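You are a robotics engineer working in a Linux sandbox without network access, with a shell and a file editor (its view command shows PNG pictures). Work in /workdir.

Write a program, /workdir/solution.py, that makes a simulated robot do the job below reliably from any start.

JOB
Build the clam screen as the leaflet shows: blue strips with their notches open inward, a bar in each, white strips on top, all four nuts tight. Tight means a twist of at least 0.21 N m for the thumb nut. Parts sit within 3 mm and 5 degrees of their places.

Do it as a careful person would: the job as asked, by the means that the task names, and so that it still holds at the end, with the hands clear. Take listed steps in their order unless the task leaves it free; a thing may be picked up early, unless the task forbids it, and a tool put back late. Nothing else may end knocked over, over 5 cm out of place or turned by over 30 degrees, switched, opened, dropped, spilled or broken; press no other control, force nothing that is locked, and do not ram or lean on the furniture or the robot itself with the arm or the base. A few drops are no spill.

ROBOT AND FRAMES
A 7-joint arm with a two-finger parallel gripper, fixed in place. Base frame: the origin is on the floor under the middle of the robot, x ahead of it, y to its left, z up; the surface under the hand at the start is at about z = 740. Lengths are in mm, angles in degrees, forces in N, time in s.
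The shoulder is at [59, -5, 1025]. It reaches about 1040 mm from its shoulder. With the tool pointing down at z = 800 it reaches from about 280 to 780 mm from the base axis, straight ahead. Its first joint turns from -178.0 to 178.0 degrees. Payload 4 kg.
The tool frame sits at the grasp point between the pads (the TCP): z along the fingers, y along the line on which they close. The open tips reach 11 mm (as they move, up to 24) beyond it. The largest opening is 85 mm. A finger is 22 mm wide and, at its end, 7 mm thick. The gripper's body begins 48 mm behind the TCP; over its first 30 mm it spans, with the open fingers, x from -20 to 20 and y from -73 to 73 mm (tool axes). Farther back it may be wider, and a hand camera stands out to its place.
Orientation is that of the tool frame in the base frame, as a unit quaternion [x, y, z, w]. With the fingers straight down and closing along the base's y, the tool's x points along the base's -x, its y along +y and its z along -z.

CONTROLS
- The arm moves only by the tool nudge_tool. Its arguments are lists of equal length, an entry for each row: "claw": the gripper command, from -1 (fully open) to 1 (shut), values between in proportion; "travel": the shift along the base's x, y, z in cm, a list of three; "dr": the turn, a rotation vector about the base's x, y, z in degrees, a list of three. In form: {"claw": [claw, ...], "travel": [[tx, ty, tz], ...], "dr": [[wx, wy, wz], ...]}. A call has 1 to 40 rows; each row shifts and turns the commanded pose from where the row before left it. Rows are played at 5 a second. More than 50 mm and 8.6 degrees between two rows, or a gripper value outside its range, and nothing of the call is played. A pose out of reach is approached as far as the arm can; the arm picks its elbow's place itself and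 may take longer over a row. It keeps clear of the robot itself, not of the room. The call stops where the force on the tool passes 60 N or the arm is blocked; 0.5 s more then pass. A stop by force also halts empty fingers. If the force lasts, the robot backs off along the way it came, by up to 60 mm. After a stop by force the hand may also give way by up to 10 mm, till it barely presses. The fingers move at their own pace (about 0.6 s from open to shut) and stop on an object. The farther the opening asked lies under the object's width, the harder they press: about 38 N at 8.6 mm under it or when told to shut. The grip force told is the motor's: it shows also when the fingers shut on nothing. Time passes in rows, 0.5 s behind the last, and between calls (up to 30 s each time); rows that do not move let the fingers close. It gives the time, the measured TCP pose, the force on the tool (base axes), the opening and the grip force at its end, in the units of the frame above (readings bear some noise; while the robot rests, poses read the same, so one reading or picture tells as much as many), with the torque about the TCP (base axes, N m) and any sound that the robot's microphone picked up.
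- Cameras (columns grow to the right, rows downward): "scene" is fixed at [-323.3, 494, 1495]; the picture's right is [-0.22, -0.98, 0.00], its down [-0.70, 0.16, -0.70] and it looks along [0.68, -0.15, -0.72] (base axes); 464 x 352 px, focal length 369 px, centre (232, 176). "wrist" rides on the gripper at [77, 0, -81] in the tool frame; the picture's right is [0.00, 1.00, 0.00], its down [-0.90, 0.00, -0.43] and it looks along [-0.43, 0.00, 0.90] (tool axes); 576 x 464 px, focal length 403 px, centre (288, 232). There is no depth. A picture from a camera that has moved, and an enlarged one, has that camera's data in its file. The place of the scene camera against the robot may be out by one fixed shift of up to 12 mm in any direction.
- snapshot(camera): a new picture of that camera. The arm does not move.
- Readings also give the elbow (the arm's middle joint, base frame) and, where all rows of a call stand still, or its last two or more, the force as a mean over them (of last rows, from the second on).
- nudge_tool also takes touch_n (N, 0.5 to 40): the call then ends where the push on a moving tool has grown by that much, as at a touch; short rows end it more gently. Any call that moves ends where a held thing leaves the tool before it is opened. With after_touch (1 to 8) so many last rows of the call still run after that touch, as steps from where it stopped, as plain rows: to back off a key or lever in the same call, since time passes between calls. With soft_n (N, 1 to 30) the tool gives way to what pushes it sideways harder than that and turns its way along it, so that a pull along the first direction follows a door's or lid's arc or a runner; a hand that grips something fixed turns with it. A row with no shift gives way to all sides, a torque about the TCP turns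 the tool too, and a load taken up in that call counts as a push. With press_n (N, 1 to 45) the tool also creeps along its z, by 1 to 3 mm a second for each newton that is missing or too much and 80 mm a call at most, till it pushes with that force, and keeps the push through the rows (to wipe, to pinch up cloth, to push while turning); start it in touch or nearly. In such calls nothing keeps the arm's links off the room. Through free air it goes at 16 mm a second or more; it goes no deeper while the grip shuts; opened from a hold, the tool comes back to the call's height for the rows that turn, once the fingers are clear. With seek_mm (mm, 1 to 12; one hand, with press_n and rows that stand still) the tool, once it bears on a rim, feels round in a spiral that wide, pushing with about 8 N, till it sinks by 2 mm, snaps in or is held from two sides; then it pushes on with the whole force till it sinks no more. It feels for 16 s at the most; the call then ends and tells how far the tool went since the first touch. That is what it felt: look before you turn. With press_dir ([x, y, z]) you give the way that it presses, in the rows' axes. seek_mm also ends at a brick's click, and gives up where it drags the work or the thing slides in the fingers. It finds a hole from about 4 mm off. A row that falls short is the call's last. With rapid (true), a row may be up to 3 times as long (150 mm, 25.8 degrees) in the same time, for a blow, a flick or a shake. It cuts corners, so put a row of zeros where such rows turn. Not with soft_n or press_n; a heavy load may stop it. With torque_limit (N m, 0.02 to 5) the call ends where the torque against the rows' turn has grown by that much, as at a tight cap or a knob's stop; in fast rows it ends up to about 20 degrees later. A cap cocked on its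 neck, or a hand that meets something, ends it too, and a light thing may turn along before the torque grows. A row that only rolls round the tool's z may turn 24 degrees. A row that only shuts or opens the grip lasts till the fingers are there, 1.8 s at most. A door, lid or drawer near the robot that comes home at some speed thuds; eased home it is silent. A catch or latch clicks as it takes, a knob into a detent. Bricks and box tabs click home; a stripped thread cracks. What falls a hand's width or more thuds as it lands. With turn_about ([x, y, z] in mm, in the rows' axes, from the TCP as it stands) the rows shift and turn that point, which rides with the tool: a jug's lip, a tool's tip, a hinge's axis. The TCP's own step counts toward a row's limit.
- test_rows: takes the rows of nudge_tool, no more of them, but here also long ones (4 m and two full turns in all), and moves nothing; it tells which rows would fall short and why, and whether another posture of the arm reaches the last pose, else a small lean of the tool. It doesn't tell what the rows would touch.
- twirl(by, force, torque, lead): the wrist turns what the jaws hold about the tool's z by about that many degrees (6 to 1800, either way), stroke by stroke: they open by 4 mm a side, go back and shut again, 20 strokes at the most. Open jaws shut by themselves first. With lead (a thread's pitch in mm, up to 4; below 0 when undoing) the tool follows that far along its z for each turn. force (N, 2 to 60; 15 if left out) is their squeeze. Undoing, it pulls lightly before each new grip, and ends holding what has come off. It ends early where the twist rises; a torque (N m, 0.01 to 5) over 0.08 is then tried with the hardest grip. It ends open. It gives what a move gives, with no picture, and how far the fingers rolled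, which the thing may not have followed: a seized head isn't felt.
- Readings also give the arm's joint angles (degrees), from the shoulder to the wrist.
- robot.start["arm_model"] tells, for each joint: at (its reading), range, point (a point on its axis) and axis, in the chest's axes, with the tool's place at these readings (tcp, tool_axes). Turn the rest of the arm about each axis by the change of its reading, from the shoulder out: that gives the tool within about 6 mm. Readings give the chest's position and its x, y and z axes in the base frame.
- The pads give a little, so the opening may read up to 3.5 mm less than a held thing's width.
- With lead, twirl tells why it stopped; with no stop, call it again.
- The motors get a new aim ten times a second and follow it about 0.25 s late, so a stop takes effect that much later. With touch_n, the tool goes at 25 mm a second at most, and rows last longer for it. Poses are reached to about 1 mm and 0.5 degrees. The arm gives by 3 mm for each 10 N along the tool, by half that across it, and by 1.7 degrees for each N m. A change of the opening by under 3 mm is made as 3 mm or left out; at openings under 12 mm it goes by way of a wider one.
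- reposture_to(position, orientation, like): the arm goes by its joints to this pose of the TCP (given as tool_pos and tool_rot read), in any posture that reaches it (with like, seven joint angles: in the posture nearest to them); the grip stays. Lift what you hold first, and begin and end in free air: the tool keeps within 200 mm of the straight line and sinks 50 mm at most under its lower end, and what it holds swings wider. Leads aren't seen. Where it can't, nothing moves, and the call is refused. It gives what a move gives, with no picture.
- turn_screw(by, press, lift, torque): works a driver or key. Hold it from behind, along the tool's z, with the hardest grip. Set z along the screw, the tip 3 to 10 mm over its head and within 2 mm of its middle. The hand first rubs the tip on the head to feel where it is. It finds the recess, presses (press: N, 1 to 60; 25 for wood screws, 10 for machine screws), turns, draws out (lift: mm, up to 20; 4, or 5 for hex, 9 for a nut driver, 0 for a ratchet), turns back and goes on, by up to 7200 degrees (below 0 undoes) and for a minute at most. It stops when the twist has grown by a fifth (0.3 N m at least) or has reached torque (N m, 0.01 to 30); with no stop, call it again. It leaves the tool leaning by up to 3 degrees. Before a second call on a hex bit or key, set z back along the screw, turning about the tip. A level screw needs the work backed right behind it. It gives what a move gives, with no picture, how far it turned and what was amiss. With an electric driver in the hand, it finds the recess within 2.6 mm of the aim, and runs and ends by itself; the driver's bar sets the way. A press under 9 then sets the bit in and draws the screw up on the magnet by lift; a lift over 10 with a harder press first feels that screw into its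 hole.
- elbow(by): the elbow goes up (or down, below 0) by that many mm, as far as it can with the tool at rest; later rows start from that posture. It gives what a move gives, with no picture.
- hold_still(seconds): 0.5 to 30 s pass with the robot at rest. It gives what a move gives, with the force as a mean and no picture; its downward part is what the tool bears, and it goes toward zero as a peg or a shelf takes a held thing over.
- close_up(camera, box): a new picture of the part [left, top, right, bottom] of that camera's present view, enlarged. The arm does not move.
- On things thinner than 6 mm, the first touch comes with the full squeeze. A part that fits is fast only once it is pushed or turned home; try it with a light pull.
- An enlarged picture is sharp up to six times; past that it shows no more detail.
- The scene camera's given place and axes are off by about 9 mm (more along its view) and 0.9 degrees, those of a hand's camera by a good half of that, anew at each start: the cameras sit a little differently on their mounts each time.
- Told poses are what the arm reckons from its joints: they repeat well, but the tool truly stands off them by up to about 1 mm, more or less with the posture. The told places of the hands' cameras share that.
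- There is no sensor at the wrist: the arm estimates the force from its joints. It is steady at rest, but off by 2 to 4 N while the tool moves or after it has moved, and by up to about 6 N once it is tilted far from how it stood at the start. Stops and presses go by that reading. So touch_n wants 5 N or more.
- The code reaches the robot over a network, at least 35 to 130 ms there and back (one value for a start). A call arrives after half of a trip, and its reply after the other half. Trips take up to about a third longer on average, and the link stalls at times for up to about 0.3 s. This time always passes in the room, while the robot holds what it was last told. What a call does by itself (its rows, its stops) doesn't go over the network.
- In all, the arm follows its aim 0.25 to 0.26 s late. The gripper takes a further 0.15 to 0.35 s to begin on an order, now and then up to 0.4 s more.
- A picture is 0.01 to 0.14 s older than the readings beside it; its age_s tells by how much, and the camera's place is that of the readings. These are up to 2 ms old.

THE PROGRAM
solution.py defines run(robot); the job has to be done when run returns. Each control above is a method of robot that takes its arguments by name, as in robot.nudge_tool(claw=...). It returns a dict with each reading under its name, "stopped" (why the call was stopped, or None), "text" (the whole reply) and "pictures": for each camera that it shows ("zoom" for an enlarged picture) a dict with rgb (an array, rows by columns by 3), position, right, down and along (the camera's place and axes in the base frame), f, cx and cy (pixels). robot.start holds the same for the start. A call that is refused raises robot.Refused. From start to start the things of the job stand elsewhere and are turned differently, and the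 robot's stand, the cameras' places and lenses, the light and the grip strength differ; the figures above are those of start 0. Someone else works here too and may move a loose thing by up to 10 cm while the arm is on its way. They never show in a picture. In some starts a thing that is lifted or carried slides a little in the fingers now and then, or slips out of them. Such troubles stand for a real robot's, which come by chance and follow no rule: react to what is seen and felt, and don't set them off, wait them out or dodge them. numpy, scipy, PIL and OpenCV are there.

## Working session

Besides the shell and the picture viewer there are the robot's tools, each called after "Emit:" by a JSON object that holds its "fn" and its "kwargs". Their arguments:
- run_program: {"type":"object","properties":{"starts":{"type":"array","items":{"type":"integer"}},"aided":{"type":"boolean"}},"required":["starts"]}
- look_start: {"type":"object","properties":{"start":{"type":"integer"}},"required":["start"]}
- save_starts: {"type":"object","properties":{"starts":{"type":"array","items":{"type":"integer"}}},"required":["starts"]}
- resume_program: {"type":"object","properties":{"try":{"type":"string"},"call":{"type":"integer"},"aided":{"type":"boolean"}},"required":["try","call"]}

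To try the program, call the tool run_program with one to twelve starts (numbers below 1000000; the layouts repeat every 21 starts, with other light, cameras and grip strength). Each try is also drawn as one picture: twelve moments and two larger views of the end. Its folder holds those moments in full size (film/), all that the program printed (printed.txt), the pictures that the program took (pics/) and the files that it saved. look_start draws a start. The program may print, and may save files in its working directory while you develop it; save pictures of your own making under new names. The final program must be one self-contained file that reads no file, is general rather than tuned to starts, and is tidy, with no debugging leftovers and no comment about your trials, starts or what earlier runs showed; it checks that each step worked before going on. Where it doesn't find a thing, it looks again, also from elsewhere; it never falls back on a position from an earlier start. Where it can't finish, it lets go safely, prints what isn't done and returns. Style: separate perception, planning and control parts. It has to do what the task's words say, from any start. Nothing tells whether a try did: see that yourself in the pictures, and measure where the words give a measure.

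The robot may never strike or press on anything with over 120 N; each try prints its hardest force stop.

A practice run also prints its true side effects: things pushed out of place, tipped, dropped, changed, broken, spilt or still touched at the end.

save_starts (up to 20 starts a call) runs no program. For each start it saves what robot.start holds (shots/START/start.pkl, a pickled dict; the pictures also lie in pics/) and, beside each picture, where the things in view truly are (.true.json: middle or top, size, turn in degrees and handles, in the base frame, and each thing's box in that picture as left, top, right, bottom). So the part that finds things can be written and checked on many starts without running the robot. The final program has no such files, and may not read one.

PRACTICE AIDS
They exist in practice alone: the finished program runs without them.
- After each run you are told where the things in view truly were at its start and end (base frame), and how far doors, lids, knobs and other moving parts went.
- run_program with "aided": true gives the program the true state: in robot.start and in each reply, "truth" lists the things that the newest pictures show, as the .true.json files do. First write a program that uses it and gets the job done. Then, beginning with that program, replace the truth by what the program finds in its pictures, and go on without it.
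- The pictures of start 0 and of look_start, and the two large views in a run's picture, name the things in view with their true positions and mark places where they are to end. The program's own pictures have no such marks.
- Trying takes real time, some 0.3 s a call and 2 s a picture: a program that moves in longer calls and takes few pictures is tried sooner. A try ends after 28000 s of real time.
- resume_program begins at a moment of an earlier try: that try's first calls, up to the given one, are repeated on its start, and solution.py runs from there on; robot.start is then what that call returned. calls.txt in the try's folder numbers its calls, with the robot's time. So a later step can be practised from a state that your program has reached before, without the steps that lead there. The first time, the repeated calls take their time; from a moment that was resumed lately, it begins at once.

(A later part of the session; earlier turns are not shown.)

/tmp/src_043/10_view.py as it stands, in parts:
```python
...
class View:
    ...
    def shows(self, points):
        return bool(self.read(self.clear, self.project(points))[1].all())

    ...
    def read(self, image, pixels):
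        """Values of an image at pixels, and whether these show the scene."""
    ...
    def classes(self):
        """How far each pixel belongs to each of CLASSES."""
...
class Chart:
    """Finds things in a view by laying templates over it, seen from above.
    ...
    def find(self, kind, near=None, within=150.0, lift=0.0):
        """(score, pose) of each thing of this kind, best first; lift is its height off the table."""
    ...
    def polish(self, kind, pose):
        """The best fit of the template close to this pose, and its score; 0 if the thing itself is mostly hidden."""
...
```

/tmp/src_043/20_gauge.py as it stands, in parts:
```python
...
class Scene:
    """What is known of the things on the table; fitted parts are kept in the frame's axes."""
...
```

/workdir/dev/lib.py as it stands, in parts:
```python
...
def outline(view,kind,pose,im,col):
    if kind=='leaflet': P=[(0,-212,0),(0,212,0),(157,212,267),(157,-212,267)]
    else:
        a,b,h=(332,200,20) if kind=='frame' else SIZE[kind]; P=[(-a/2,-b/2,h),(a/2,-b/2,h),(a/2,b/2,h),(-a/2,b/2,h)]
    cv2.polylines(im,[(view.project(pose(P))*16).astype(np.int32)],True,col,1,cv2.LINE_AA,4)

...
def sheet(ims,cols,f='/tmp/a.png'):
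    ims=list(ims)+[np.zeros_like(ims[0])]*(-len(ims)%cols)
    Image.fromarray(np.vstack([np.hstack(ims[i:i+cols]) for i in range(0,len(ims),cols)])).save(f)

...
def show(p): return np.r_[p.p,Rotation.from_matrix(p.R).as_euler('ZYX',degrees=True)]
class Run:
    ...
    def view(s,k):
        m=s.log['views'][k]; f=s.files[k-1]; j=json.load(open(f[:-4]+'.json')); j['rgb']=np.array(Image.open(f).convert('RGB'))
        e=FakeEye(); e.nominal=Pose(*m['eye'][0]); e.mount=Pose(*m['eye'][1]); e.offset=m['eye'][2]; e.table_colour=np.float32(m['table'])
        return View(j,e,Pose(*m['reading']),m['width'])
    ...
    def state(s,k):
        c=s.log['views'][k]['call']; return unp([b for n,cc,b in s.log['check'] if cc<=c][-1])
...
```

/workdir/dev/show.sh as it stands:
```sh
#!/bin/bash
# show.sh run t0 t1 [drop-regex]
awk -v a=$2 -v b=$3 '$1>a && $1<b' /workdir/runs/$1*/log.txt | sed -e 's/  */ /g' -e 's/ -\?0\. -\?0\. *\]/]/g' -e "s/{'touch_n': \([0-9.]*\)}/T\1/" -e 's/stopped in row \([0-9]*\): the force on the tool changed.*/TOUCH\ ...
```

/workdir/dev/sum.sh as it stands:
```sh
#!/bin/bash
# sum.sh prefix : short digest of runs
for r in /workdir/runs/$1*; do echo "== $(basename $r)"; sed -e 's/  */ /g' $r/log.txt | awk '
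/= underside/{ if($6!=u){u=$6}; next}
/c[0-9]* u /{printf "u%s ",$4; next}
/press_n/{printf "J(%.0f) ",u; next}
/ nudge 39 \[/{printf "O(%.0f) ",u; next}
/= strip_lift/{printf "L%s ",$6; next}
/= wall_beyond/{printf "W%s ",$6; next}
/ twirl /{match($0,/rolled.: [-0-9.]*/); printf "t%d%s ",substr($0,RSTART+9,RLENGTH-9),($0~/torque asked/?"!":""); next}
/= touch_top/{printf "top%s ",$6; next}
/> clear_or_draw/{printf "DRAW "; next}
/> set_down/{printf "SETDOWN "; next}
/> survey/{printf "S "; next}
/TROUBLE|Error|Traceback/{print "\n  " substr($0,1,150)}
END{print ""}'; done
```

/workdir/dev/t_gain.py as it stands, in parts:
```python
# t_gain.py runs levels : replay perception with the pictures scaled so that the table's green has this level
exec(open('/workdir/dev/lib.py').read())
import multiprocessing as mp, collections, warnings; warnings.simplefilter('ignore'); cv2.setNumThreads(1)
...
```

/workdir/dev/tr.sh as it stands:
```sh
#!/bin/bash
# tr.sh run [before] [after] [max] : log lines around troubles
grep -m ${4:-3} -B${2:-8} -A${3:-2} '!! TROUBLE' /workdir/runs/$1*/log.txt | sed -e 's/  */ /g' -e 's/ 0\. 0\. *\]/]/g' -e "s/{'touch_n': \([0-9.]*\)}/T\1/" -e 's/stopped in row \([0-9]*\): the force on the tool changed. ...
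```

```bash
cd /workdir && dev/sum.sh 043; dev/tr.sh 043_start11 14 4; dev/tr.sh 043_start4212 14 4
```

```text
== 043_start11
S O(50) u19.4 L1.29 O(49) O(39) u19.0 L1.03 u26.0 W3.50 u25.3 W4.00 u24.8 W4.50 u25.2 W4.50 u25.4 W4.25 u25.3 W4.25 u25.1 W4.25 u25.8 W4.50 O(50) O(36) u35.3 L1.50 O(49) O(40) u35.1 L1.54 u51.0 t941 t720 t515! J(57) u50.4 t910 t720 t559! 
   1011.6 c382 !! TROUBLE part pic86 no nut where it should be
u51.3 t940 t900 t335! u51.2 t850 t720 t618! 
== 043_start136
S O(0) O(51) u20.2 L1.76 O(51) u19.1 L1.61 u25.9 W4.25 u25.0 W4.75 u26.6 W4.75 u25.4 W4.25 u25.3 W4.50 u26.0 W4.50 u24.2 W4.00 u25.7 W4.25 O(50) O(32) O(27) u33.7 L2.47 top0.80 top0.90 O(49) O(35) u34.9 L2.29 top0.70 top0.70 J(58) u51.1 t930 t720 t502! u51.1 t920 t720 t515! u51.3 t950 t720 t501! u51.8 t920 t720 t515! 
== 043_start3015
S O(50) O(33) u19.4 L1.43 O(49) u18.9 L0.57 u25.3 W4.00 u25.2 W4.25 u25.7 W3.75 u25.0 W4.25 u25.0 W3.25 u25.4 W3.50 u25.5 W4.25 u25.7 W4.25 O(49) O(40) O(35) u35.2 L1.42 O(49) O(38) u34.4 L0.89 u50.8 t940 t720 t505! u51.3 t910 t890 t407! u50.7 t940 t900 t321! u51.3 t910 t900 t335! 
== 043_start3035
S O(49) O(34) u19.8 L0.64 O(50) u18.9 L1.02 u25.0 W4.50 u25.4 W4.25 u26.0 W3.50 u24.8 W4.50 u25.5 W4.25 u24.5 W3.50 u25.1 W4.00 u26.4 W4.50 O(49) u34.6 L1.54 O(50) O(40) u35.9 L1.41 u51.2 t941 t900 t318! u51.7 t910 t900 t384! u51.8 t910 t900 t367! u51.5 t910 t720 t559! 
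== 043_start4212
S 
   108.6 c60 !! TROUBLE part pic19 no blue strip where it should be
O(49) u19.1 L0.17 O(50) u19.2 L0.49 u25.6 W3.75 u25.5 W4.25 u25.2 W4.25 u25.4 W4.75 u24.6 W4.50 u25.2 W4.00 u25.4 W4.00 u24.8 W4.25 O(50) O(35) u35.4 L0.98 O(49) O(39) u34.8 L0.48 u51.2 t940 t890 t336! u51.1 t910 t890 t383 t120! u51.1 t940 t900 t336! u51.1 t910 t900 t361! 
== 043_start4217
S DRAW O(51) u19.9 L2.46 top1.70 top1.70 O(49) u19.4 L0.43 u25.0 W3.75 u24.4 W4.00 u25.1 W4.25 u25.0 W4.25 u24.6 W4.25 u25.5 W3.50 u24.8 W4.00 u25.3 W4.25 O(49) u35.0 L2.33 top1.60 top1.60 O(49) O(38) u35.1 L1.19 u51.3 t930 t900 t336! u52.3 t890 t720 t553! u51.8 t930 t900 t335! u51.0 t870 t900 t413! 
== 043_start4233
S O(62) O(42) O(34) O(31) u20.0 L1.15 O(49) u18.6 L1.26 u25.2 W3.75 u25.6 W3.50 u24.9 W3.50 u25.7 W3.25 u25.4 W3.50 u25.4 W3.50 u25.3 W3.25 u25.3 W4.25 O(47) O(36) u35.0 L0.35 O(49) u34.8 L1.47 u51.6 t940 t710 t515! u51.3 t910 t890 t420! u51.3 t940 t720 t515! u50.7 t910 t720 t547! 
== 043_start5003
S O(51) u19.7 L1.00 S O(51) u19.6 L1.77 u25.4 W3.00 u25.2 W4.25 u25.2 W4.25 u25.0 W4.00 u25.1 W4.00 u25.0 W4.25 u25.2 W4.25 u26.1 W3.50 O(50) O(42) u36.9 L0.69 O(48) O(43) O(33) O(31) O(28) u33.9 L4.14 top0.40 top0.40 u51.9 t910 t890 t373! u50.9 t890 t900 t373! u50.6 t900 t720 t541! u51.2 t870 t900 t438! 
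 940.7 c375 . twirl 0 {'by': 1800, 'lead': 1.0, 'torque': 0.4} [574.8, 385.0, 815.8] F [-0.4, -0.7, 0.3] w 41.6 q [49, 59, 31, 57, -29, 70, -163] {'fingers rolled': 720.0, 'strokes': 5} 
 1003.5 c376 . twirl 0 {'by': 1800, 'lead': 1.0, 'torque': 0.4} [574.8, 384.7, 813.6] F [2.1, -0.2, 1.3] w 42.0 q [35, 58, -2, 57, 1, 66, -25] the twist at the wrist rose to the torque asked
 1003.5 c376 > fit 0
 1003.5 c376 > fetch nut[-143. 85. 51.5 0.]w0 
 1003.5 c376 > find nut[-143. 85. 51.5 0.]w0 
 1003.5 c376 = grasp pic84 [nut[395.25 159.17 740. 0.]w0,pick[ 1.98 0. 26.35][-0. -7. 0.] o44]
 1003.5 c376 > look_for nut[395.25 159.17 740. 0.]w0 
 1006.9 c378 . nudge 12 [359.3, 198.0, 956.1] F [-0.3, 0.8, 1.0] w 84.8 q [63, 14, 21, 112, 12, 56, -98] 
 1006.9 c379 = grasp pic85 [nut[366.95 227.85 740. 0.]w0,pick[ 1.98 0. 26.35][-0. -7. 0.] o44]
 1006.9 c379 = grasp pic85 [nut[395.45 158.35 740. 0.]w0,pick[ 1.98 0. 26.35][-0. -7. 0.] o44]
 1006.9 c379 > pick [nut[366.95 227.85 740. 0.]w0,nut[395.45 158.35 740. 0.]w0] nut[-143. 85. 51.5 0.]w0 
 1006.9 c379 = grasp pic85 [nut[366.95 227.85 740. 0.]w0,pick[ 1.98 0. 26.35][-0. -7. 0.] o44]
 1006.9 c379 > close_on pick[ 1.98 0. 26.35][-0. -7. 0.] o44 
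 1011.6 c381 . nudge 15 [368.2, 228.8, 791.7] F [1.0, 1.1, 1.3] w 44.5 q [34, 37, -2, 110, 1, 40, -7] 
 1011.6 c382 !! TROUBLE part pic86 no nut where it should be
 1011.6 c382 > recover no nut where it should be 
 1011.6 c382 > fit 1
 1011.6 c382 > find_frame 
 1011.6 c382 > spot_frame 
 70.1 c54 > fit 0
 70.1 c54 > fetch blue[ 0. 85. 20. 0.]w1 
 70.1 c54 > find blue[ 0. 85. 20. 0.]w1 
 70.1 c54 = grasp pic17 [blue[657.39 173.13 740. 45.75]w0,pick[67.53 0. 24.97][-0. -0. 0.] o40]
 70.1 c54 > look_for blue[657.39 173.13 740. 45.75]w0 
 104.2 c56 . nudge 24 [614.1, 208.8, 947.7] F [1.5, -1.1, -1.1] w 85.1 q [44, 40, 30, 72, -6, 64, -59] 
 104.2 c57 = notching pic18 4.08
 104.2 c57 = notching pic18 0.38
 104.2 c57 = wall_side pic18 1
 104.2 c57 = grasp pic18 [blue[657.21 170.46 740. 45.88]w1,pick[67.53 0. 24.97][-0. -0. 0.] o40]
 104.2 c57 > pick [blue[657.21 170.46 740. 45.88]w1] blue[ 0. 85. 20. 0.]w1 
 104.2 c57 = grasp pic18 [blue[657.21 170.46 740. 45.88]w1,pick[67.53 0. 24.97][-0. -0. 0.] o40]
 104.2 c57 > close_on pick[67.53 0. 24.97][-0. -0. 0.] o40 
 108.6 c59 . nudge 16 [705.2, 219.9, 790.3] F [0.0, -1.2, -0.5] w 39.5 q [19, 66, 1, 43, -1, 72, 27] 
 108.6 c60 !! TROUBLE part pic19 no blue strip where it should be
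 108.6 c60 > recover no blue strip where it should be 
 108.6 c60 > fit 1
 108.6 c60 > find_frame 
 108.6 c60 > spot_frame 
```

View /workdir/runs/043_start5003/film.png

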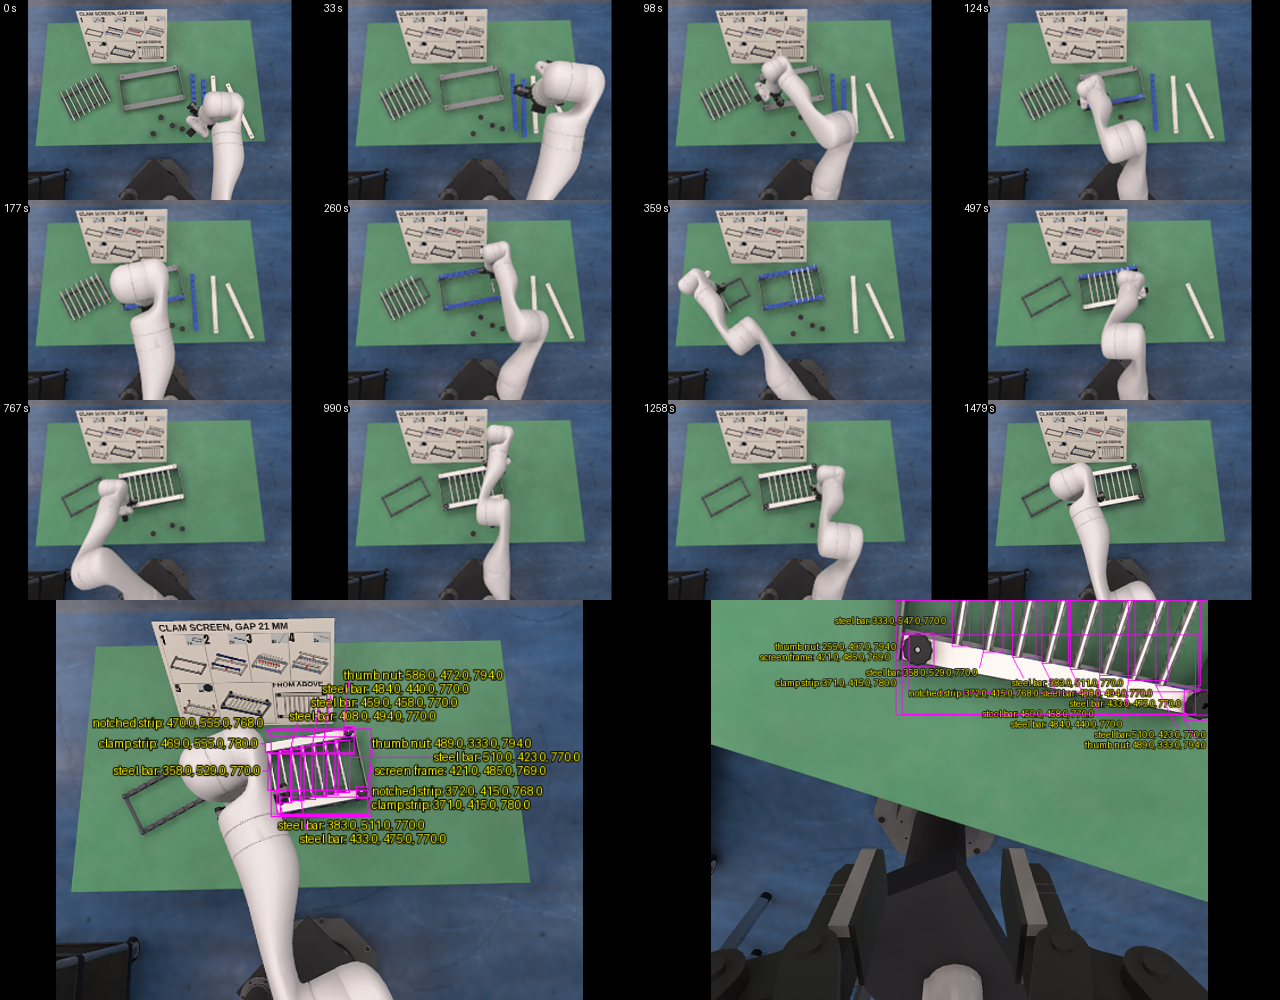

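```bash
cd /workdir && dev/show.sh 043_start5003 130 260 | cut -c1-170 | head -60
```

```text
 132.7 . nudge 39 [313.3, 456.0, 799.4] F [-0.4, 0.8, -0.1] w 22.0 
 132.7 = underside pic22 33.18
 134.1 . nudge 4 T10 [313.6, 455.8, 785.7] F [1.4, 0.7, 3.8] w 22.0 
 134.1 = underside pic22 19.48
 134.1 = work_home pic22 True
 135.2 . nudge 2 T8.0 [313.0, 455.2, 785.7] F [1.8, 3.1, 2.5] w 22.0 
 136.4 . nudge 1 [312.7, 454.9, 785.4] F [1.7, 3.0, 1.2] w 36.4 
 136.4 > check_strip blue[ 0. 85. 20. 0.]w1 
 136.4 u 19.7
 139.7 . nudge 13 [304.4, 374.2, 1016.3] F [1.4, 4.1, 2.3] w 85.1 
 139.7 = frame pic23 [419.44 484.22 740. 144.98]
 139.7 = strip_lift pic23 1.00
 139.7 > fetch blue[ 0. -85. 20. 0.]w-1 
 139.7 > survey 5 
 145.8 . nudge 19 [50.8, 554.7, 1291.4] F [-1.3, 1.2, 0.2] w 85.1 
 145.8 REFUSED reposture_to it found no way there; nothing moved
 148.6 . nudge 9 [311.8, 493.8, 1289.9] F [-0.5, 1.4, 0.9] w 85.1 
 151.1 . repos 0 {'position': [311.91530914881395, 494.2960346471809, 1289.97], 'like': [63.0, 11.97899742536986, 0.0, 57.520168909894025, -2.43276272
 153.7 . nudge 9 [515.3, 318.0, 1290.1] F [-1.4, 1.0, 0.1] w 85.1 
 156.4 . nudge 9 [610.9, 67.7, 1289.5] F [-1.5, 2.7, 0.7] w 85.1 
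 159.1 . nudge 9 [578.6, -198.5, 1290.4] F [-0.8, 1.2, 0.0] w 85.1 
 161.7 . nudge 9 [424.0, -418.5, 1289.9] F [-1.5, 0.0, 1.3] w 85.1 
 164.5 . repos 0 {'position': [424.0789327628121, -418.75467191654695, 1289.97], 'like': [-49.00000000000002, 11.978997425369872, 0.0, 57.520168909893
 166.5 . nudge 6 [378.1, -318.0, 1199.9] F [-0.2, 0.4, 0.8] w 85.1 
 169.2 . nudge 9 [501.4, -85.8, 1199.7] F [0.9, 0.3, 1.9] w 85.1 
 171.8 . nudge 9 [473.9, 176.0, 1199.6] F [-1.4, 1.0, 0.4] w 85.1 
 174.5 . nudge 9 [305.1, 377.5, 1200.5] F [1.1, 1.3, 2.2] w 85.1 
 177.2 . repos 0 {'position': [305.09129602973354, 377.4312289028086, 1200.15], 'like': [57.00000000000001, 13.89500869638711, 0.0, 62.646544191155236
 179.8 . nudge 9 [51.8, 449.8, 1200.6] F [0.1, -0.1, 0.9] w 85.1 
 203.4 . nudge 19 [558.1, 218.8, 956.8] F [-1.2, 0.6, 0.5] w 85.1 
 203.4 = notching pic35 2.38
 203.4 = notching pic35 0.15
 203.4 = wall_side pic35 1
 203.4 > close_on pick[71.38 0. 24.97][-0.] o40 
 208.1 . nudge 16 [577.3, 316.8, 791.3] F [-0.8, 2.5, 0.9] w 39.6 
 208.1 = part pic36 [527.23 263.46 740.48 46.09]
 209.9 . nudge 5 T8.0 [576.4, 314.6, 765.1] F [-0.6, 0.0, 1.8] w 39.6 
 211.3 . nudge 1 [576.4, 314.8, 765.4] F [-0.6, 0.7, 1.7] w 22.0 
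 212.9 . nudge 5 [576.8, 315.0, 789.4] F [0.4, -0.1, 0.7] w 22.0 
 212.9 > line_up 
 216.9 . nudge 16 [521.3, 461.5, 834.5] F [0.7, -0.1, 1.2] w 22.0 
 216.9 = part pic37 [462.97 501.66 807.21 -34.69 -0.87 -0.06]
 216.9 grip [71.2 0.37 26.33] [-0.04 -0.72 0.06]
 216.9 = frame pic37 [420.43 483.77 740. 145.04]
 216.9 > seat_strip 
 216.9 > hover 61.50 
 218.9 . nudge 6 [527.9, 512.5, 827.9] F [-1.7, -0.3, 0.0] w 22.0 
 218.9 = underside pic37 61.67
 218.9 = underside pic37 61.67
 220.9 . nudge 7 T7 [527.1, 512.5, 816.7] F [-0.3, 2.4, 2.4] w 22.0 
 220.9 = part pic38 [468.88 553.17 791.42 -35.07 0.33 -0.16]
 220.9 grip [71.1 0.46 25.76] [-0.08 -0.51 0.15]
 220.9 = work_down pic38 True
 220.9 = underside pic38 51.35
 220.9 = underside pic38 51.35
 223.2 . nudge 8 T7 [527.6, 512.3, 800.7] F [-1.8, -0.3, 0.4] w 22.0 
 223.2 = part pic39 [469.24 552.85 775.55 -35.07 0.37 -0.25]
 223.2 grip [71.11 0.45 25.87] [-0.1 -0.46 0.22]
 223.2 = work_down pic39 True
 231.8 . nudge 39 [527.7, 512.8, 799.4] F [0.3, 0.5, -1.1] w 22.0 
```

```bash
cd /workdir; grep -h "  leaflet" runs/043_*/log.txt | sed -e "s/np.float[0-9]*//g" -e "s/[(',)]//g" -e 's/  */ /g' | cut -c1-330; cat dev/lib.py | head -60; cat src/10_view.py
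```

```text
 69.0 c54 leaflet [594.89 553.01 740. 41. 0. 0. ] [bar 0.93 bar 0.92 bar 0.91 bar 0.9 bar 0.9 bar 0.89 bar 0.88 bar 0.88 blue 0.98 blue 0.97 white 0.95 white 0.94 nut 0.96 nut 0.96 nut 0.96 nut 0.96]
 64.9 c54 leaflet [535.33 502.35 740. 45.63 0. 0. ] [bar 0.9 bar 0.92 bar 0.91 bar 0.91 bar 0.9 bar 0.89 bar 0.89 bar 0.88 blue 0.97 white 0.96 white 0.96 blue 0.93 nut 0.96 nut 0.94 nut 0.96 nut 0.95]
 72.5 c54 leaflet [557.99 480.95 740. 47. 0. 0. ] [bar 0.93 blue 0.99 white 0.96 blue 0.99 white 0.95 nut 0.91 nut 0.96 nut 0.96 bar 0.97 bar 0.95 bar 0.95 bar 0.95 bar 0.94 bar 0.94 bar 0.94 nut 0.96]
 66.9 c54 leaflet [594.38 554.17 740. 41. 0. 0. ] [bar 0.94 bar 0.94 bar 0.94 bar 0.94 bar 0.94 bar 0.93 bar 0.93 bar 0.92 blue 0.99 blue 0.99 white 0.95 white 0.94 nut 0.97 nut 0.96 nut 0.96 nut 0.96]
 70.1 c54 leaflet [557.61 480.5 740. 47. 0. 0. ] [blue 0.98 white 0.96 blue 0.97 white 0.95 nut 0.91 nut 0.97 nut 0.97 bar 0.97 bar 0.97 bar 0.96 bar 0.96 bar 0.96 bar 0.95 bar 0.95 bar 0.94 nut 0.96]
 60.0 c51 leaflet [717.47 508.42 740. 45.88 0. 0. ] [bar 0.92 bar 0.92 bar 0.91 bar 0.91 bar 0.91 bar 0.91 bar 0.9 bar 0.9 blue 0.98 blue 0.97 white 0.95 white 0.95 nut 0.96 nut 0.95 nut 0.95 nut 0.95]
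 68.4 c54 leaflet [557.82 478.35 740. 46.88 0. 0. ] [bar 0.93 blue 0.99 white 0.96 blue 0.99 white 0.96 nut 0.91 nut 0.97 nut 0.96 bar 0.97 bar 0.96 bar 0.95 bar 0.95 bar 0.95 bar 0.95 bar 0.92 nut 0.96]
 70.0 c54 leaflet [440.13 682.13 740. 45.63 0. 0. ] [bar 0.94 bar 0.93 bar 0.93 bar 0.92 bar 0.92 bar 0.91 bar 0.91 bar 0.9 blue 0.85 white 0.98 white 0.97 blue 0.95 nut 0.94 nut 0.94 nut 0.94 nut 0.93]
import glob,pickle,sys,time,numpy as np
np.set_printoptions(suppress=True,linewidth=200,precision=2)
exec(''.join(open(f).read() for f in sorted(glob.glob('/workdir/src/*.py'))))
from PIL import Image,ImageDraw
class FakeEye:
    def __init__(s):
        s.nominal=Pose((77,0,-80.9),euler('xyz',-25.5,0,90)); s.mount=s.nominal; s.offset=np.zeros(3); s.slack=10; s.table_colour=np.array([95,150,100.])
KIND={'screen frame':'frame','steel bar':'bar','notched strip':'blue','clamp strip':'white','thumb nut':'nut'}
def truths(L):
    T=[]
    for l in L:
        for t in (l.get('truth') or l['o'].get('truth') or []):
            k=KIND.get(t['name']); c=np.array(t['centre'])
            if k and not any(k==a and span(c,b)<5 for a,b,_ in T): T.append((k,c,t['yaw']+(90 if k=='bar' else 0)))
    return T
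def outline(view,kind,pose,im,col):
    if kind=='leaflet': P=[(0,-212,0),(0,212,0),(157,212,267),(157,-212,267)]
    else:
        a,b,h=(332,200,20) if kind=='frame' else SIZE[kind]; P=[(-a/2,-b/2,h),(a/2,-b/2,h),(a/2,b/2,h),(-a/2,b/2,h)]
    cv2.polylines(im,[(view.project(pose(P))*16).astype(np.int32)],True,col,1,cv2.LINE_AA,4)

TRACES=[]
_Trace=Trace
class Trace(_Trace):
    def __init__(s,view,tone,pose,edges,reach,least=0.1):
        super().__init__(view,tone,pose,edges,reach,least); s.pose,s.edges=pose,edges; TRACES[:]=[s]
def overlay(v,z=1):
    im=cv2.resize(v.rgb.astype(np.uint8),None,fx=z,fy=z,interpolation=cv2.INTER_CUBIC)
    cs,_=cv2.findContours(cv2.resize(v.clear,None,fx=z,fy=z,interpolation=cv2.INTER_NEAREST),cv2.RETR_LIST,cv2.CHAIN_APPROX_SIMPLE); cv2.drawContours(im,cs,-1,(255,0,255),1)
    for tr in TRACES:
        for p in tr.view.project(tr.pose(tr.edges[:,0])): cv2.circle(im,tuple(((p+.5)*z-.5).clip(-1e4,1e4).round().astype(int).tolist()),1,(255,0,0),-1)
        for p in tr.pixels: cv2.circle(im,tuple(((p+.5)*z-.5).round().astype(int).tolist()),1,(255,255,0),-1)
    TRACES.clear()
    return im
def sheet(ims,cols,f='/tmp/a.png'):
    ims=list(ims)+[np.zeros_like(ims[0])]*(-len(ims)%cols)
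    Image.fromarray(np.vstack([np.hstack(ims[i:i+cols]) for i in range(0,len(ims),cols)])).save(f)

import json,io
class _U(pickle.Unpickler):
    def find_class(s,m,n): return globals()[n] if n in ('Pose','Part','Grasp') else super().find_class(m,n)
def unp(b): return _U(io.BytesIO(b)).load()
def show(p): return np.r_[p.p,Rotation.from_matrix(p.R).as_euler('ZYX',degrees=True)]
class Run:
    def __init__(s,d):
        s.d=glob.glob(f'/workdir/runs/{d}*')[0]; s.log=pickle.load(open(s.d+'/log.pkl','rb')); s.files=[f for f in sorted(glob.glob(s.d+'/pics/*wrist.png'),key=lambda f:int(f.split('/')[-1].split('_')[0])) if not f.split('/')[-1].startswith('000')]
        s.files=s.files[len(s.files)-len(s.log['views']):]
    def view(s,k):
        m=s.log['views'][k]; f=s.files[k-1]; j=json.load(open(f[:-4]+'.json')); j['rgb']=np.array(Image.open(f).convert('RGB'))
        e=FakeEye(); e.nominal=Pose(*m['eye'][0]); e.mount=Pose(*m['eye'][1]); e.offset=m['eye'][2]; e.table_colour=np.float32(m['table'])
        return View(j,e,Pose(*m['reading']),m['width'])
    def calls(s,k=None): return [(n,i,unp(b)) for n,i,b in s.log['rec'] if k is None or i==k]
    def state(s,k):
        c=s.log['views'][k]['call']; return unp([b for n,cc,b in s.log['check'] if cc<=c][-1])
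def plot(sc,frames=(),marks=()):
    im=np.full((800,800,3),255,np.uint8); P=lambda p:np.c_[(p[:,0]+200)*.55,800-(p[:,1]+300)*.55].astype(np.int32)
    for p in P(SURROUNDINGS[sc.bare]): cv2.circle(im,tuple(p.tolist()),1,(0,190,0),-1)
    for p in sc.loose: cv2.polylines(im,[cv2.convexHull(P(p.outline()))],True,(0,0,0))
    for f in (sc.frame,*frames): cv2.polylines(im,[cv2.convexHull(P(f(lattice((-166,166),(-100,100),0))))],True,(0,0,255))
    for r in (340,690,760): cv2.polylines(im,[P(r*unit(np.arange(-50,101.))+(59,-5,0))],False,(255,0,255))
# ---------------------------------------------------------------- perception

def fingertip(opening):
    """How far the fingers reach beyond the TCP."""
    return float(np.interp(opening, (0, 30, 55, FULL_OPENING), (23, 22, 18, 10)))


def ramp(value, low, high):
    return np.clip((value - low) / (high - low), 0, 1)


def told_pose(picture):
    axes = np.c_[picture["right"], picture["down"], picture["along"]]
    return Pose(picture["position"], Rotation.from_matrix(axes).as_matrix())


class View:
    """A wrist picture, the hand's pose when it was taken, and what hides the table in it."""

    def __init__(self, picture, eye, reading, opening):
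        self.rgb = picture["rgb"].astype(np.float32)
        self.focal = picture["f"]
        self.middle = np.array([picture["cx"], picture["cy"]]) - 0.5
        self.eye, self.told, self.reading = eye, told_pose(picture), reading
        self.clear = np.zeros(self.rgb.shape[:2], np.uint8)
        self.clear[3:-3, 3:-3] = 1
        self._hide_fingers(opening)

    @property
    def tool(self):
        return self.told.moved(-self.eye.offset) @ self.eye.nominal.inverse

    @property
    def camera(self):
        return self.tool @ self.eye.mount

    def project(self, points, camera=None):
        local = (camera or self.camera).inverse(points)
        return self.middle + self.focal * local[..., :2] / np.maximum(local[..., 2:], 5.0)

    def cast(self, pixels, z):
        """Where the rays of these pixels meet the level z, at most 1.2 m from the camera."""
        flat = (np.asarray(pixels, float) - self.middle) / self.focal
        camera = self.camera
        rays = np.concatenate([flat, np.ones_like(flat[..., :1])], -1) @ camera.R.T
        return camera.p + rays * np.minimum((camera.p[2] - z) / np.maximum(-rays[..., 2:], 1e-3), 1200)

    def without(self, things):
        """The same view with these parts or boxes blanked out."""
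        view = copy.copy(self)
        view.clear = self.clear.copy()
        for thing in things:
            outline = thing.outline(1.0)
            for k in range(0, len(outline) - 4, 4):
                view._hide(outline[k:k + 8])
        return view

    def shows(self, points):
        return bool(self.read(self.clear, self.project(points))[1].all())

    def _hide(self, points):
        if self.camera.inverse(points)[:, 2].min() > 10:
            hull = cv2.convexHull(self.project(points).round().astype(np.int32))
            cv2.fillConvexPoly(self.clear, hull, 0)

    def _hide_fingers(self, opening):
        slack, tip, inner = 2.0, fingertip(opening), opening / 2
        for side in (-1, 1):
            joints = ((11, inner + 8, tip), (11, inner + 22, tip - 22), (20, inner + 45, tip - 62))
            self._hide(self.tool(np.vstack([
                lattice((-x - slack, x + slack), (side * (inner - slack), side * (y + slack)), z + slack)
                for x, y, z in joints])))

    def read(self, image, pixels):
        """Values of an image at pixels, and whether these show the scene."""
        pixels = np.asarray(pixels, np.float32)
        grid = pixels if pixels.ndim == 3 else pixels.reshape(1, -1, 2)
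        values = cv2.remap(image, grid, None, cv2.INTER_LINEAR, borderMode=cv2.BORDER_REPLICATE)
        seen = cv2.remap(self.clear, grid, None, cv2.INTER_NEAREST) > 0
        shape = pixels.shape[:-1]
        return values.reshape(shape + image.shape[2:]), seen.reshape(shape)

    @cached_property
    def table_colour(self):
        pixels = self.rgb[::4, ::4].reshape(-1, 3)
        green = pixels[:, 1] > np.maximum(1.15 * pixels[:, 0], pixels[:, 2] + 4) + 4
        if green.mean() > 0.03:
            self.eye.table_colour = np.percentile(pixels[green], 60, axis=0)
        return self.eye.table_colour

    @cached_property
    def tones(self):
        """Contrast images, about 1 on the named colour and 0 on its usual background.

        In bright light colours are cut off at 255, which makes them paler; the hues allow for that.
        """
        smooth, table = cv2.GaussianBlur(self.rgb, (0, 0), 0.7), self.table_colour
        red, green, blue = cv2.split(smooth)
        light = (red + green + blue + 30) / (table.sum() + 30)
        greenness, blueness = smooth @ GREENNESS, (blue - (red + green) / 2) / (0.8 * table[1])
        palest = max(np.minimum(1.15 * table, 255) @ GREENNESS, 15)
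        green_hue = np.maximum(greenness / (table @ GREENNESS) / light, greenness / palest * ramp(green, 240, 252))
        blue_hue = np.maximum(blueness / light, (blue - red) / 180 * ramp(green, 250, 230))
        return {
            "steel": -greenness / (table @ GREENNESS),
            "blue": blueness,
            "white": (red - table[0]) / min(0.8 * table[1], 255 - table[0]),
            "grey": ramp(green_hue, 0.8, 0.15) * ramp(blue_hue, 0.65, 0.3),
            "brass": ramp((red - blue) / (red + green + blue + 30), 0.13, 0.24) * (red > green),
            "green hue": green_hue,
            "blue hue": blue_hue,
            "light": light,
        }

    @cached_property
    def classes(self):
        """How far each pixel belongs to each of CLASSES."""
        tones = self.tones
        light, grey = tones["light"], tones["grey"] * (1 - tones["brass"])
        white = min(1.35, 760 / (self.table_colour.sum() + 30))
        return cv2.merge([ramp(tones["green hue"], 0.15, 0.8), ramp(tones["blue hue"], 0.3, 0.65), grey,
                          grey * ramp(light, white - 0.3, white), grey * ramp(light, 0.95, 0.7), tones["brass"]])


GREENNESS = np.array([-0.5, 1.0, -0.5], np.float32)
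CLASSES = ("green", "blue", "grey", "white", "dark", "brass")
LAYERS = CLASSES + ("off table",)


@dataclass
class Template:
    """How a thing looks from above: patches (colour mix, x0, x1, y0, y1) on a level; the first mix is its own."""
    level: float
    period: float
    cell: float
    patches: list
    enough: float = 0.7  # the least score that counts
    inset: float = 0.0   # how far inside the table's edge its middle has to be


def mirrored(mix, *boxes):
    """Patches and their mirror images in both axes."""
    images = {(*sorted((sx * x0, sx * x1)), *sorted((sy * y0, sy * y1)))
              for x0, x1, y0, y1 in boxes for sx in (-1, 1) for sy in (-1, 1)}
    return [(mix, *box) for box in sorted(images)]


def ground(*others):
    """The table, what lies beyond its edge, or less surely these other colours."""
    return {"green": 1.0, "off table": 0.85, **dict.fromkeys(others, 0.6)}


def strip_template(kind, level, *others):
    return Template(level, 180, 3, mirrored({kind: 1.0}, (0, 135, -9, 9), (135, 156, -9, 9))
                    + mirrored(ground(*others), (0, 150, 14, 21), (161, 171, -9, 9)))


GREY, SOLID, DARK = {"grey": 1.0}, {"grey": 1.0, "blue": 1.0}, {"dark": 1.0}
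TEMPLATES = {
    "blue": strip_template("blue", 10, "grey"),
    "white": strip_template("white", 8, "blue", "dark"),
    "bar": Template(12, 180, 2, mirrored(GREY, (0, 45, -3, 3), (72, 90, -3, 3))
                    + mirrored(ground("blue"), (70, 92, 5, 13), (93, 103, -4, 4))),
    "nut": Template(12, 0, 2, mirrored(DARK, (0, 10, 0, 10))
                    + mirrored(ground("blue", "white"), (16, 23, -6, 6), (-6, 6, 16, 23), (11, 18, 11, 18))),
    "frame": Template(20, 180, 4, mirrored(SOLID, (0, 120, 73, 97), (120, 140, 73, 97), (140, 160, 73, 97))
                      + mirrored(ground(), (0, 144, 48, 64), (120, 144, -48, 48))
                      + mirrored(ground("white"), (0, 150, 104, 116))
                      + mirrored(ground("white", "blue"), (172, 184, -96, 96)), inset=75),
    "leaflet": Template(0, 360, 6, [({"white": 1.0}, 2, 14, y, y + 105) for y in range(-210, 210, 105)]
                        + [(GREY, 14, 80, -200, 200), (ground("dark"), -12, -2, -200, 200),
                           (ground(), -6, 8, 220, 240), (ground(), -6, 8, -240, -220)]),
}


def fallen_template(kind, mix, others, half_width, slack):
    """A part that may lie on anything, and at any height: its colour, with others all round."""
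    length, _, height = SIZE[kind]
    end = length / 2
    return Template(height / 2, 180, 2, mirrored(mix, (0, end / 2, -half_width, half_width),
                                                 (end / 2, end - slack, -half_width, half_width))
                    + mirrored(others, (0, end - slack, half_width, half_width + 6),
                               (end + slack, end + slack + 10, -half_width, half_width)), 0.56)


ANYTHING = dict.fromkeys(("green", "blue", "grey", "off table"), 1.0)
FALLEN = {
    "blue": fallen_template("blue", {"blue": 1.0}, {**ANYTHING, "blue": 0.0}, 12, 7),
    "white": fallen_template("white", {"white": 1.0}, {**ANYTHING, "white": -1.0}, 11.5, 7),
    "bar": fallen_template("bar", GREY, {**ANYTHING, "grey": 0.0}, 4.2, 4),
    "nut": Template(8.5, 0, 2, mirrored({**DARK, "brass": 1.0}, (0, 10, 0, 10))
                    + mirrored({**ANYTHING, "dark": -1.0}, (15, 21, -6, 6), (-6, 6, 15, 21), (11, 17, 11, 17)), 0.6),
}


def likeness(fits):
    """One score from the fits of all patches; the worst of them counts extra."""
    return 0.6 * np.mean(fits, 0) + 0.4 * np.min(fits, 0)


def same_place(kind, a, b):
    x, y, _ = np.abs(b.inverse(a.p))
    return (x < SIZE[kind][0] / 2 + 8 and y < SIZE[kind][1] / 2 + 10) if kind in SIZE else x + y < 200


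class Chart:
    """Finds things in a view by laying templates over it, seen from above.

    Given inset (how far inside the table's edge places lie), it looks for things on the table only, and
    what lies beyond the edge counts as background whatever its colour.
    """

    UNSEEN = 0.45

    def __init__(self, view, inset=None, templates=TEMPLATES):
        self.view, self.inset, self.templates = view, inset, templates

    def colours(self, points):
        """The colour classes at these places, and whether they are in sight."""
        return self.view.read(self.view.classes, self.view.project(points))

    def _fits(self, points, mixes):
        classes, seen = self.colours(points)
        weights = np.array([[mix.get(name, 0.0) for name in LAYERS] for mix in mixes], np.float32)
        fits = classes @ weights[:, :-1].T
        if self.inset and weights[:, -1].any():
            fits = np.maximum(fits, (self.inset(points) < 0)[..., None] * weights[:, -1])
        return np.where(seen[..., None], np.clip(fits, 0, 1), np.float32(self.UNSEEN))

    def find(self, kind, near=None, within=150.0, lift=0.0):
        """(score, pose) of each thing of this kind, best first; lift is its height off the table."""
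        template = self.templates[kind]
        z = TABLE + template.level + lift
        if near is None:
            rows, columns = self.view.clear.shape
            outline = self.view.cast(lattice((0, columns), (0, rows), 0)[:, :2], z)
            near = outline.mean(0)
            within = min(600.0, max(span(corner, near) for corner in outline) * 0.8)
        found = []
        for pose in self._peaks(template, near, within, z):
            if all(not same_place(kind, pose, other) for _, other in found):
                score, pose = self.polish(kind, pose.at_height(TABLE + lift))
                if score > template.enough and all(not same_place(kind, pose, other) for _, other in found):
                    found.append((score, pose))
        return sorted(found, key=lambda item: -item[0])

    def share(self, name, points):
        """How much of these places has the named colour."""
        classes, seen = self.colours(points)
        return float(classes[seen, CLASSES.index(name)].mean()) if seen.any() else 0.0

    def _peaks(self, template, middle, within, z):
        mixes = [patch[0] for patch in template.patches]
        distinct = [mix for k, mix in enumerate(mixes) if mix not in mixes[:k]]
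        boxes = np.rint(np.array([patch[1:] for patch in template.patches]) / template.cell).astype(int)
        rim, half = np.abs(boxes).max() + 1, int(within / template.cell)
        steps = np.arange(-half - rim, half + rim + 1) * template.cell
        size, count = len(steps), 2 * half + 1
        chart = self._fits(plan_grid(middle[0] + steps, middle[1] + steps, z), distinct)
        layers = [np.ascontiguousarray(chart[..., k]) for k in range(len(distinct))]
        peaks = []
        for heading in np.arange(0, max(template.period, 1), 3.0):
            turn = cv2.getRotationMatrix2D(((size - 1) / 2,) * 2, -heading, 1.0)
            sums = [cv2.integral(cv2.warpAffine(layer, turn, (size, size)), sdepth=cv2.CV_32F) for layer in layers]
            fits = []
            for mix, (x0, x1, y0, y1) in zip(mixes, boxes + rim):
                s = sums[distinct.index(mix)]
                strips = s[x1:x1 + count] - s[x0:x0 + count]
                fits.append((strips[:, y1:y1 + count] - strips[:, y0:y0 + count]) / np.float32((x1 - x0) * (y1 - y0)))
            score = likeness(fits)
            best = (score > template.enough - 0.08) & (score >= cv2.dilate(score, np.ones((9, 9), np.uint8)))
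            axes = Pose.level(middle[0], middle[1], z, heading)
            places = axes((np.argwhere(best) - half - 0.5) * template.cell @ np.eye(2, 3))
            keep = self.inset(places) > template.inset if self.inset else slice(None)
            peaks += [(value, Pose(place, axes.R)) for value, place in zip(score[best][keep], places[keep])]
        return [pose for _, pose in sorted(peaks, key=lambda peak: -peak[0])[:80]]

    def polish(self, kind, pose):
        """The best fit of the template close to this pose, and its score; 0 if the thing itself is mostly hidden."""
        template = self.templates[kind]
        samples = [lattice(np.linspace(x0, x1, int(min((x1 - x0) / 1.5, 16)) + 2),
                           np.linspace(y0, y1, int(min((y1 - y0) / 1.5, 16)) + 2), template.level)
                   for _, x0, x1, y0, y1 in template.patches]
        owner = np.repeat(np.arange(len(samples)), [len(s) for s in samples])
        points, mixes = np.vstack(samples), [patch[0] for patch in template.patches]

        def fits(at):
            values = self._fits(at(points), mixes)[np.arange(len(owner)), owner]
            return np.bincount(owner, values) / np.bincount(owner)

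        moves = [(1, 0, 0), (0, 1, 0), (0, 0, 0.5)][:3 if template.period else 2]
        best = fits(pose).mean()
        for scale in (2.0, 2.0, 1.0, 1.0, 0.5, 0.25):
            for (x, y, turn), way in itertools.product(moves, (scale, -scale)):
                trial = pose @ Pose.level(x * way, y * way, 0, turn * way)
                value = fits(trial).mean()
                if value > best:
                    best, pose = value, trial
        in_sight = self.colours(pose(points[[mixes[k] == mixes[0] for k in owner]]))[1].mean()
        return float(likeness(fits(pose)) * (in_sight > 0.35)), pose
```

```bash
cd /workdir && cat > /tmp/q.py <<'E'
exec(open('/workdir/dev/lib.py').read())
r=Run('043_start5003')
st=r.state(18); sc=Scene(); sc.__dict__.update(st['scene'])
print([(p.kind,show(p.pose)[:4],round(p.score,2)) for p in sc.loose if p.kind=='blue'])
ims=[]
for k in (18,35):
    v=r.view(k); print(k,v.table_colour,[(round(s,2),show(p)[:4]) for s,p in Chart(v,sc.inset).find('blue')])
    for p in sc.loose:
        if p.kind=='blue': print(v.shows(p.outline(4)), Chart(v,sc.inset).polish('blue',p.pose)[0])
    ims+= [v.rgb.astype(np.uint8), (np.repeat(v.classes[...,1:2],3,2)*255).astype(np.uint8)]
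sheet(ims,2)
E
python /tmp/q.py; dev/show.sh 043_start5003 69 110 | head -20
```

```text
[('blue', array([541.7 , 203.8 , 740.  ,  42.88]), 0.85), ('blue', array([526.14, 268.14, 740.  ,  46.13]), 0.95)]
18 [196. 255. 203.] [(0.76, array([539.95, 205.06, 740.  ,  43.12]))]
True 0.7636056837214837
True 0.5832825504390983
35 [180. 253. 185.] [(0.8, array([526.56, 264.4 , 740.  ,  45.88]))]
True 0.36
True 0.8002387048706177
 70.0 . nudge 5 [310.7, 494.3, 855.9] F [0.2, 0.4, 2.2] w 85.1 
 70.0 = calibrate pic17 [420.9 484.09 740. 144.83]
 70.0 mount [ 4.74 0.66 1.52 -0.13 0.53 0.14]
 70.0 leaflet [440.13 682.13 740. 45.63] [('bar', 0.94), ('bar', 0.93), ('bar', 0.93), ('bar', 0.92), ('bar', 0.92), ('bar', 0.91), ('bar', 0.91), ('b
 70.0 nuts [array([352.53, 262.82, 740. ]), array([375.78, 213.57, 740. ]), array([339.83, 337.74, 740. ]), array([250.83, 306.49, 740. ])]
 70.0 > fetch blue[ 0. 85. 20. 0.]w1 
 100.6 . nudge 12 [553.6, 219.5, 956.8] F [-0.1, 0.4, 1.2] w 85.1 
 102.3 . repos 0 {'position': [553.3909234078393, 219.96066170147728, 957.038831510751], 'like': [16.105743711847573, 38.945748637941, 0.0, 68.8229513
 102.3 = notching pic18 2.18
 102.3 = notching pic18 0.08
 102.3 = wall_side pic18 1
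 102.3 > close_on pick[71.38 0. 24.97][-0.] o40 
 106.8 . nudge 16 [593.3, 254.5, 791.5] F [-1.3, 0.3, 2.2] w 40.3 
 106.8 = part pic19 [541.22 203.54 740.8 42.91]
 108.6 . nudge 5 T8.0 [593.9, 251.9, 764.9] F [0.3, 2.5, 1.5] w 40.3 
```

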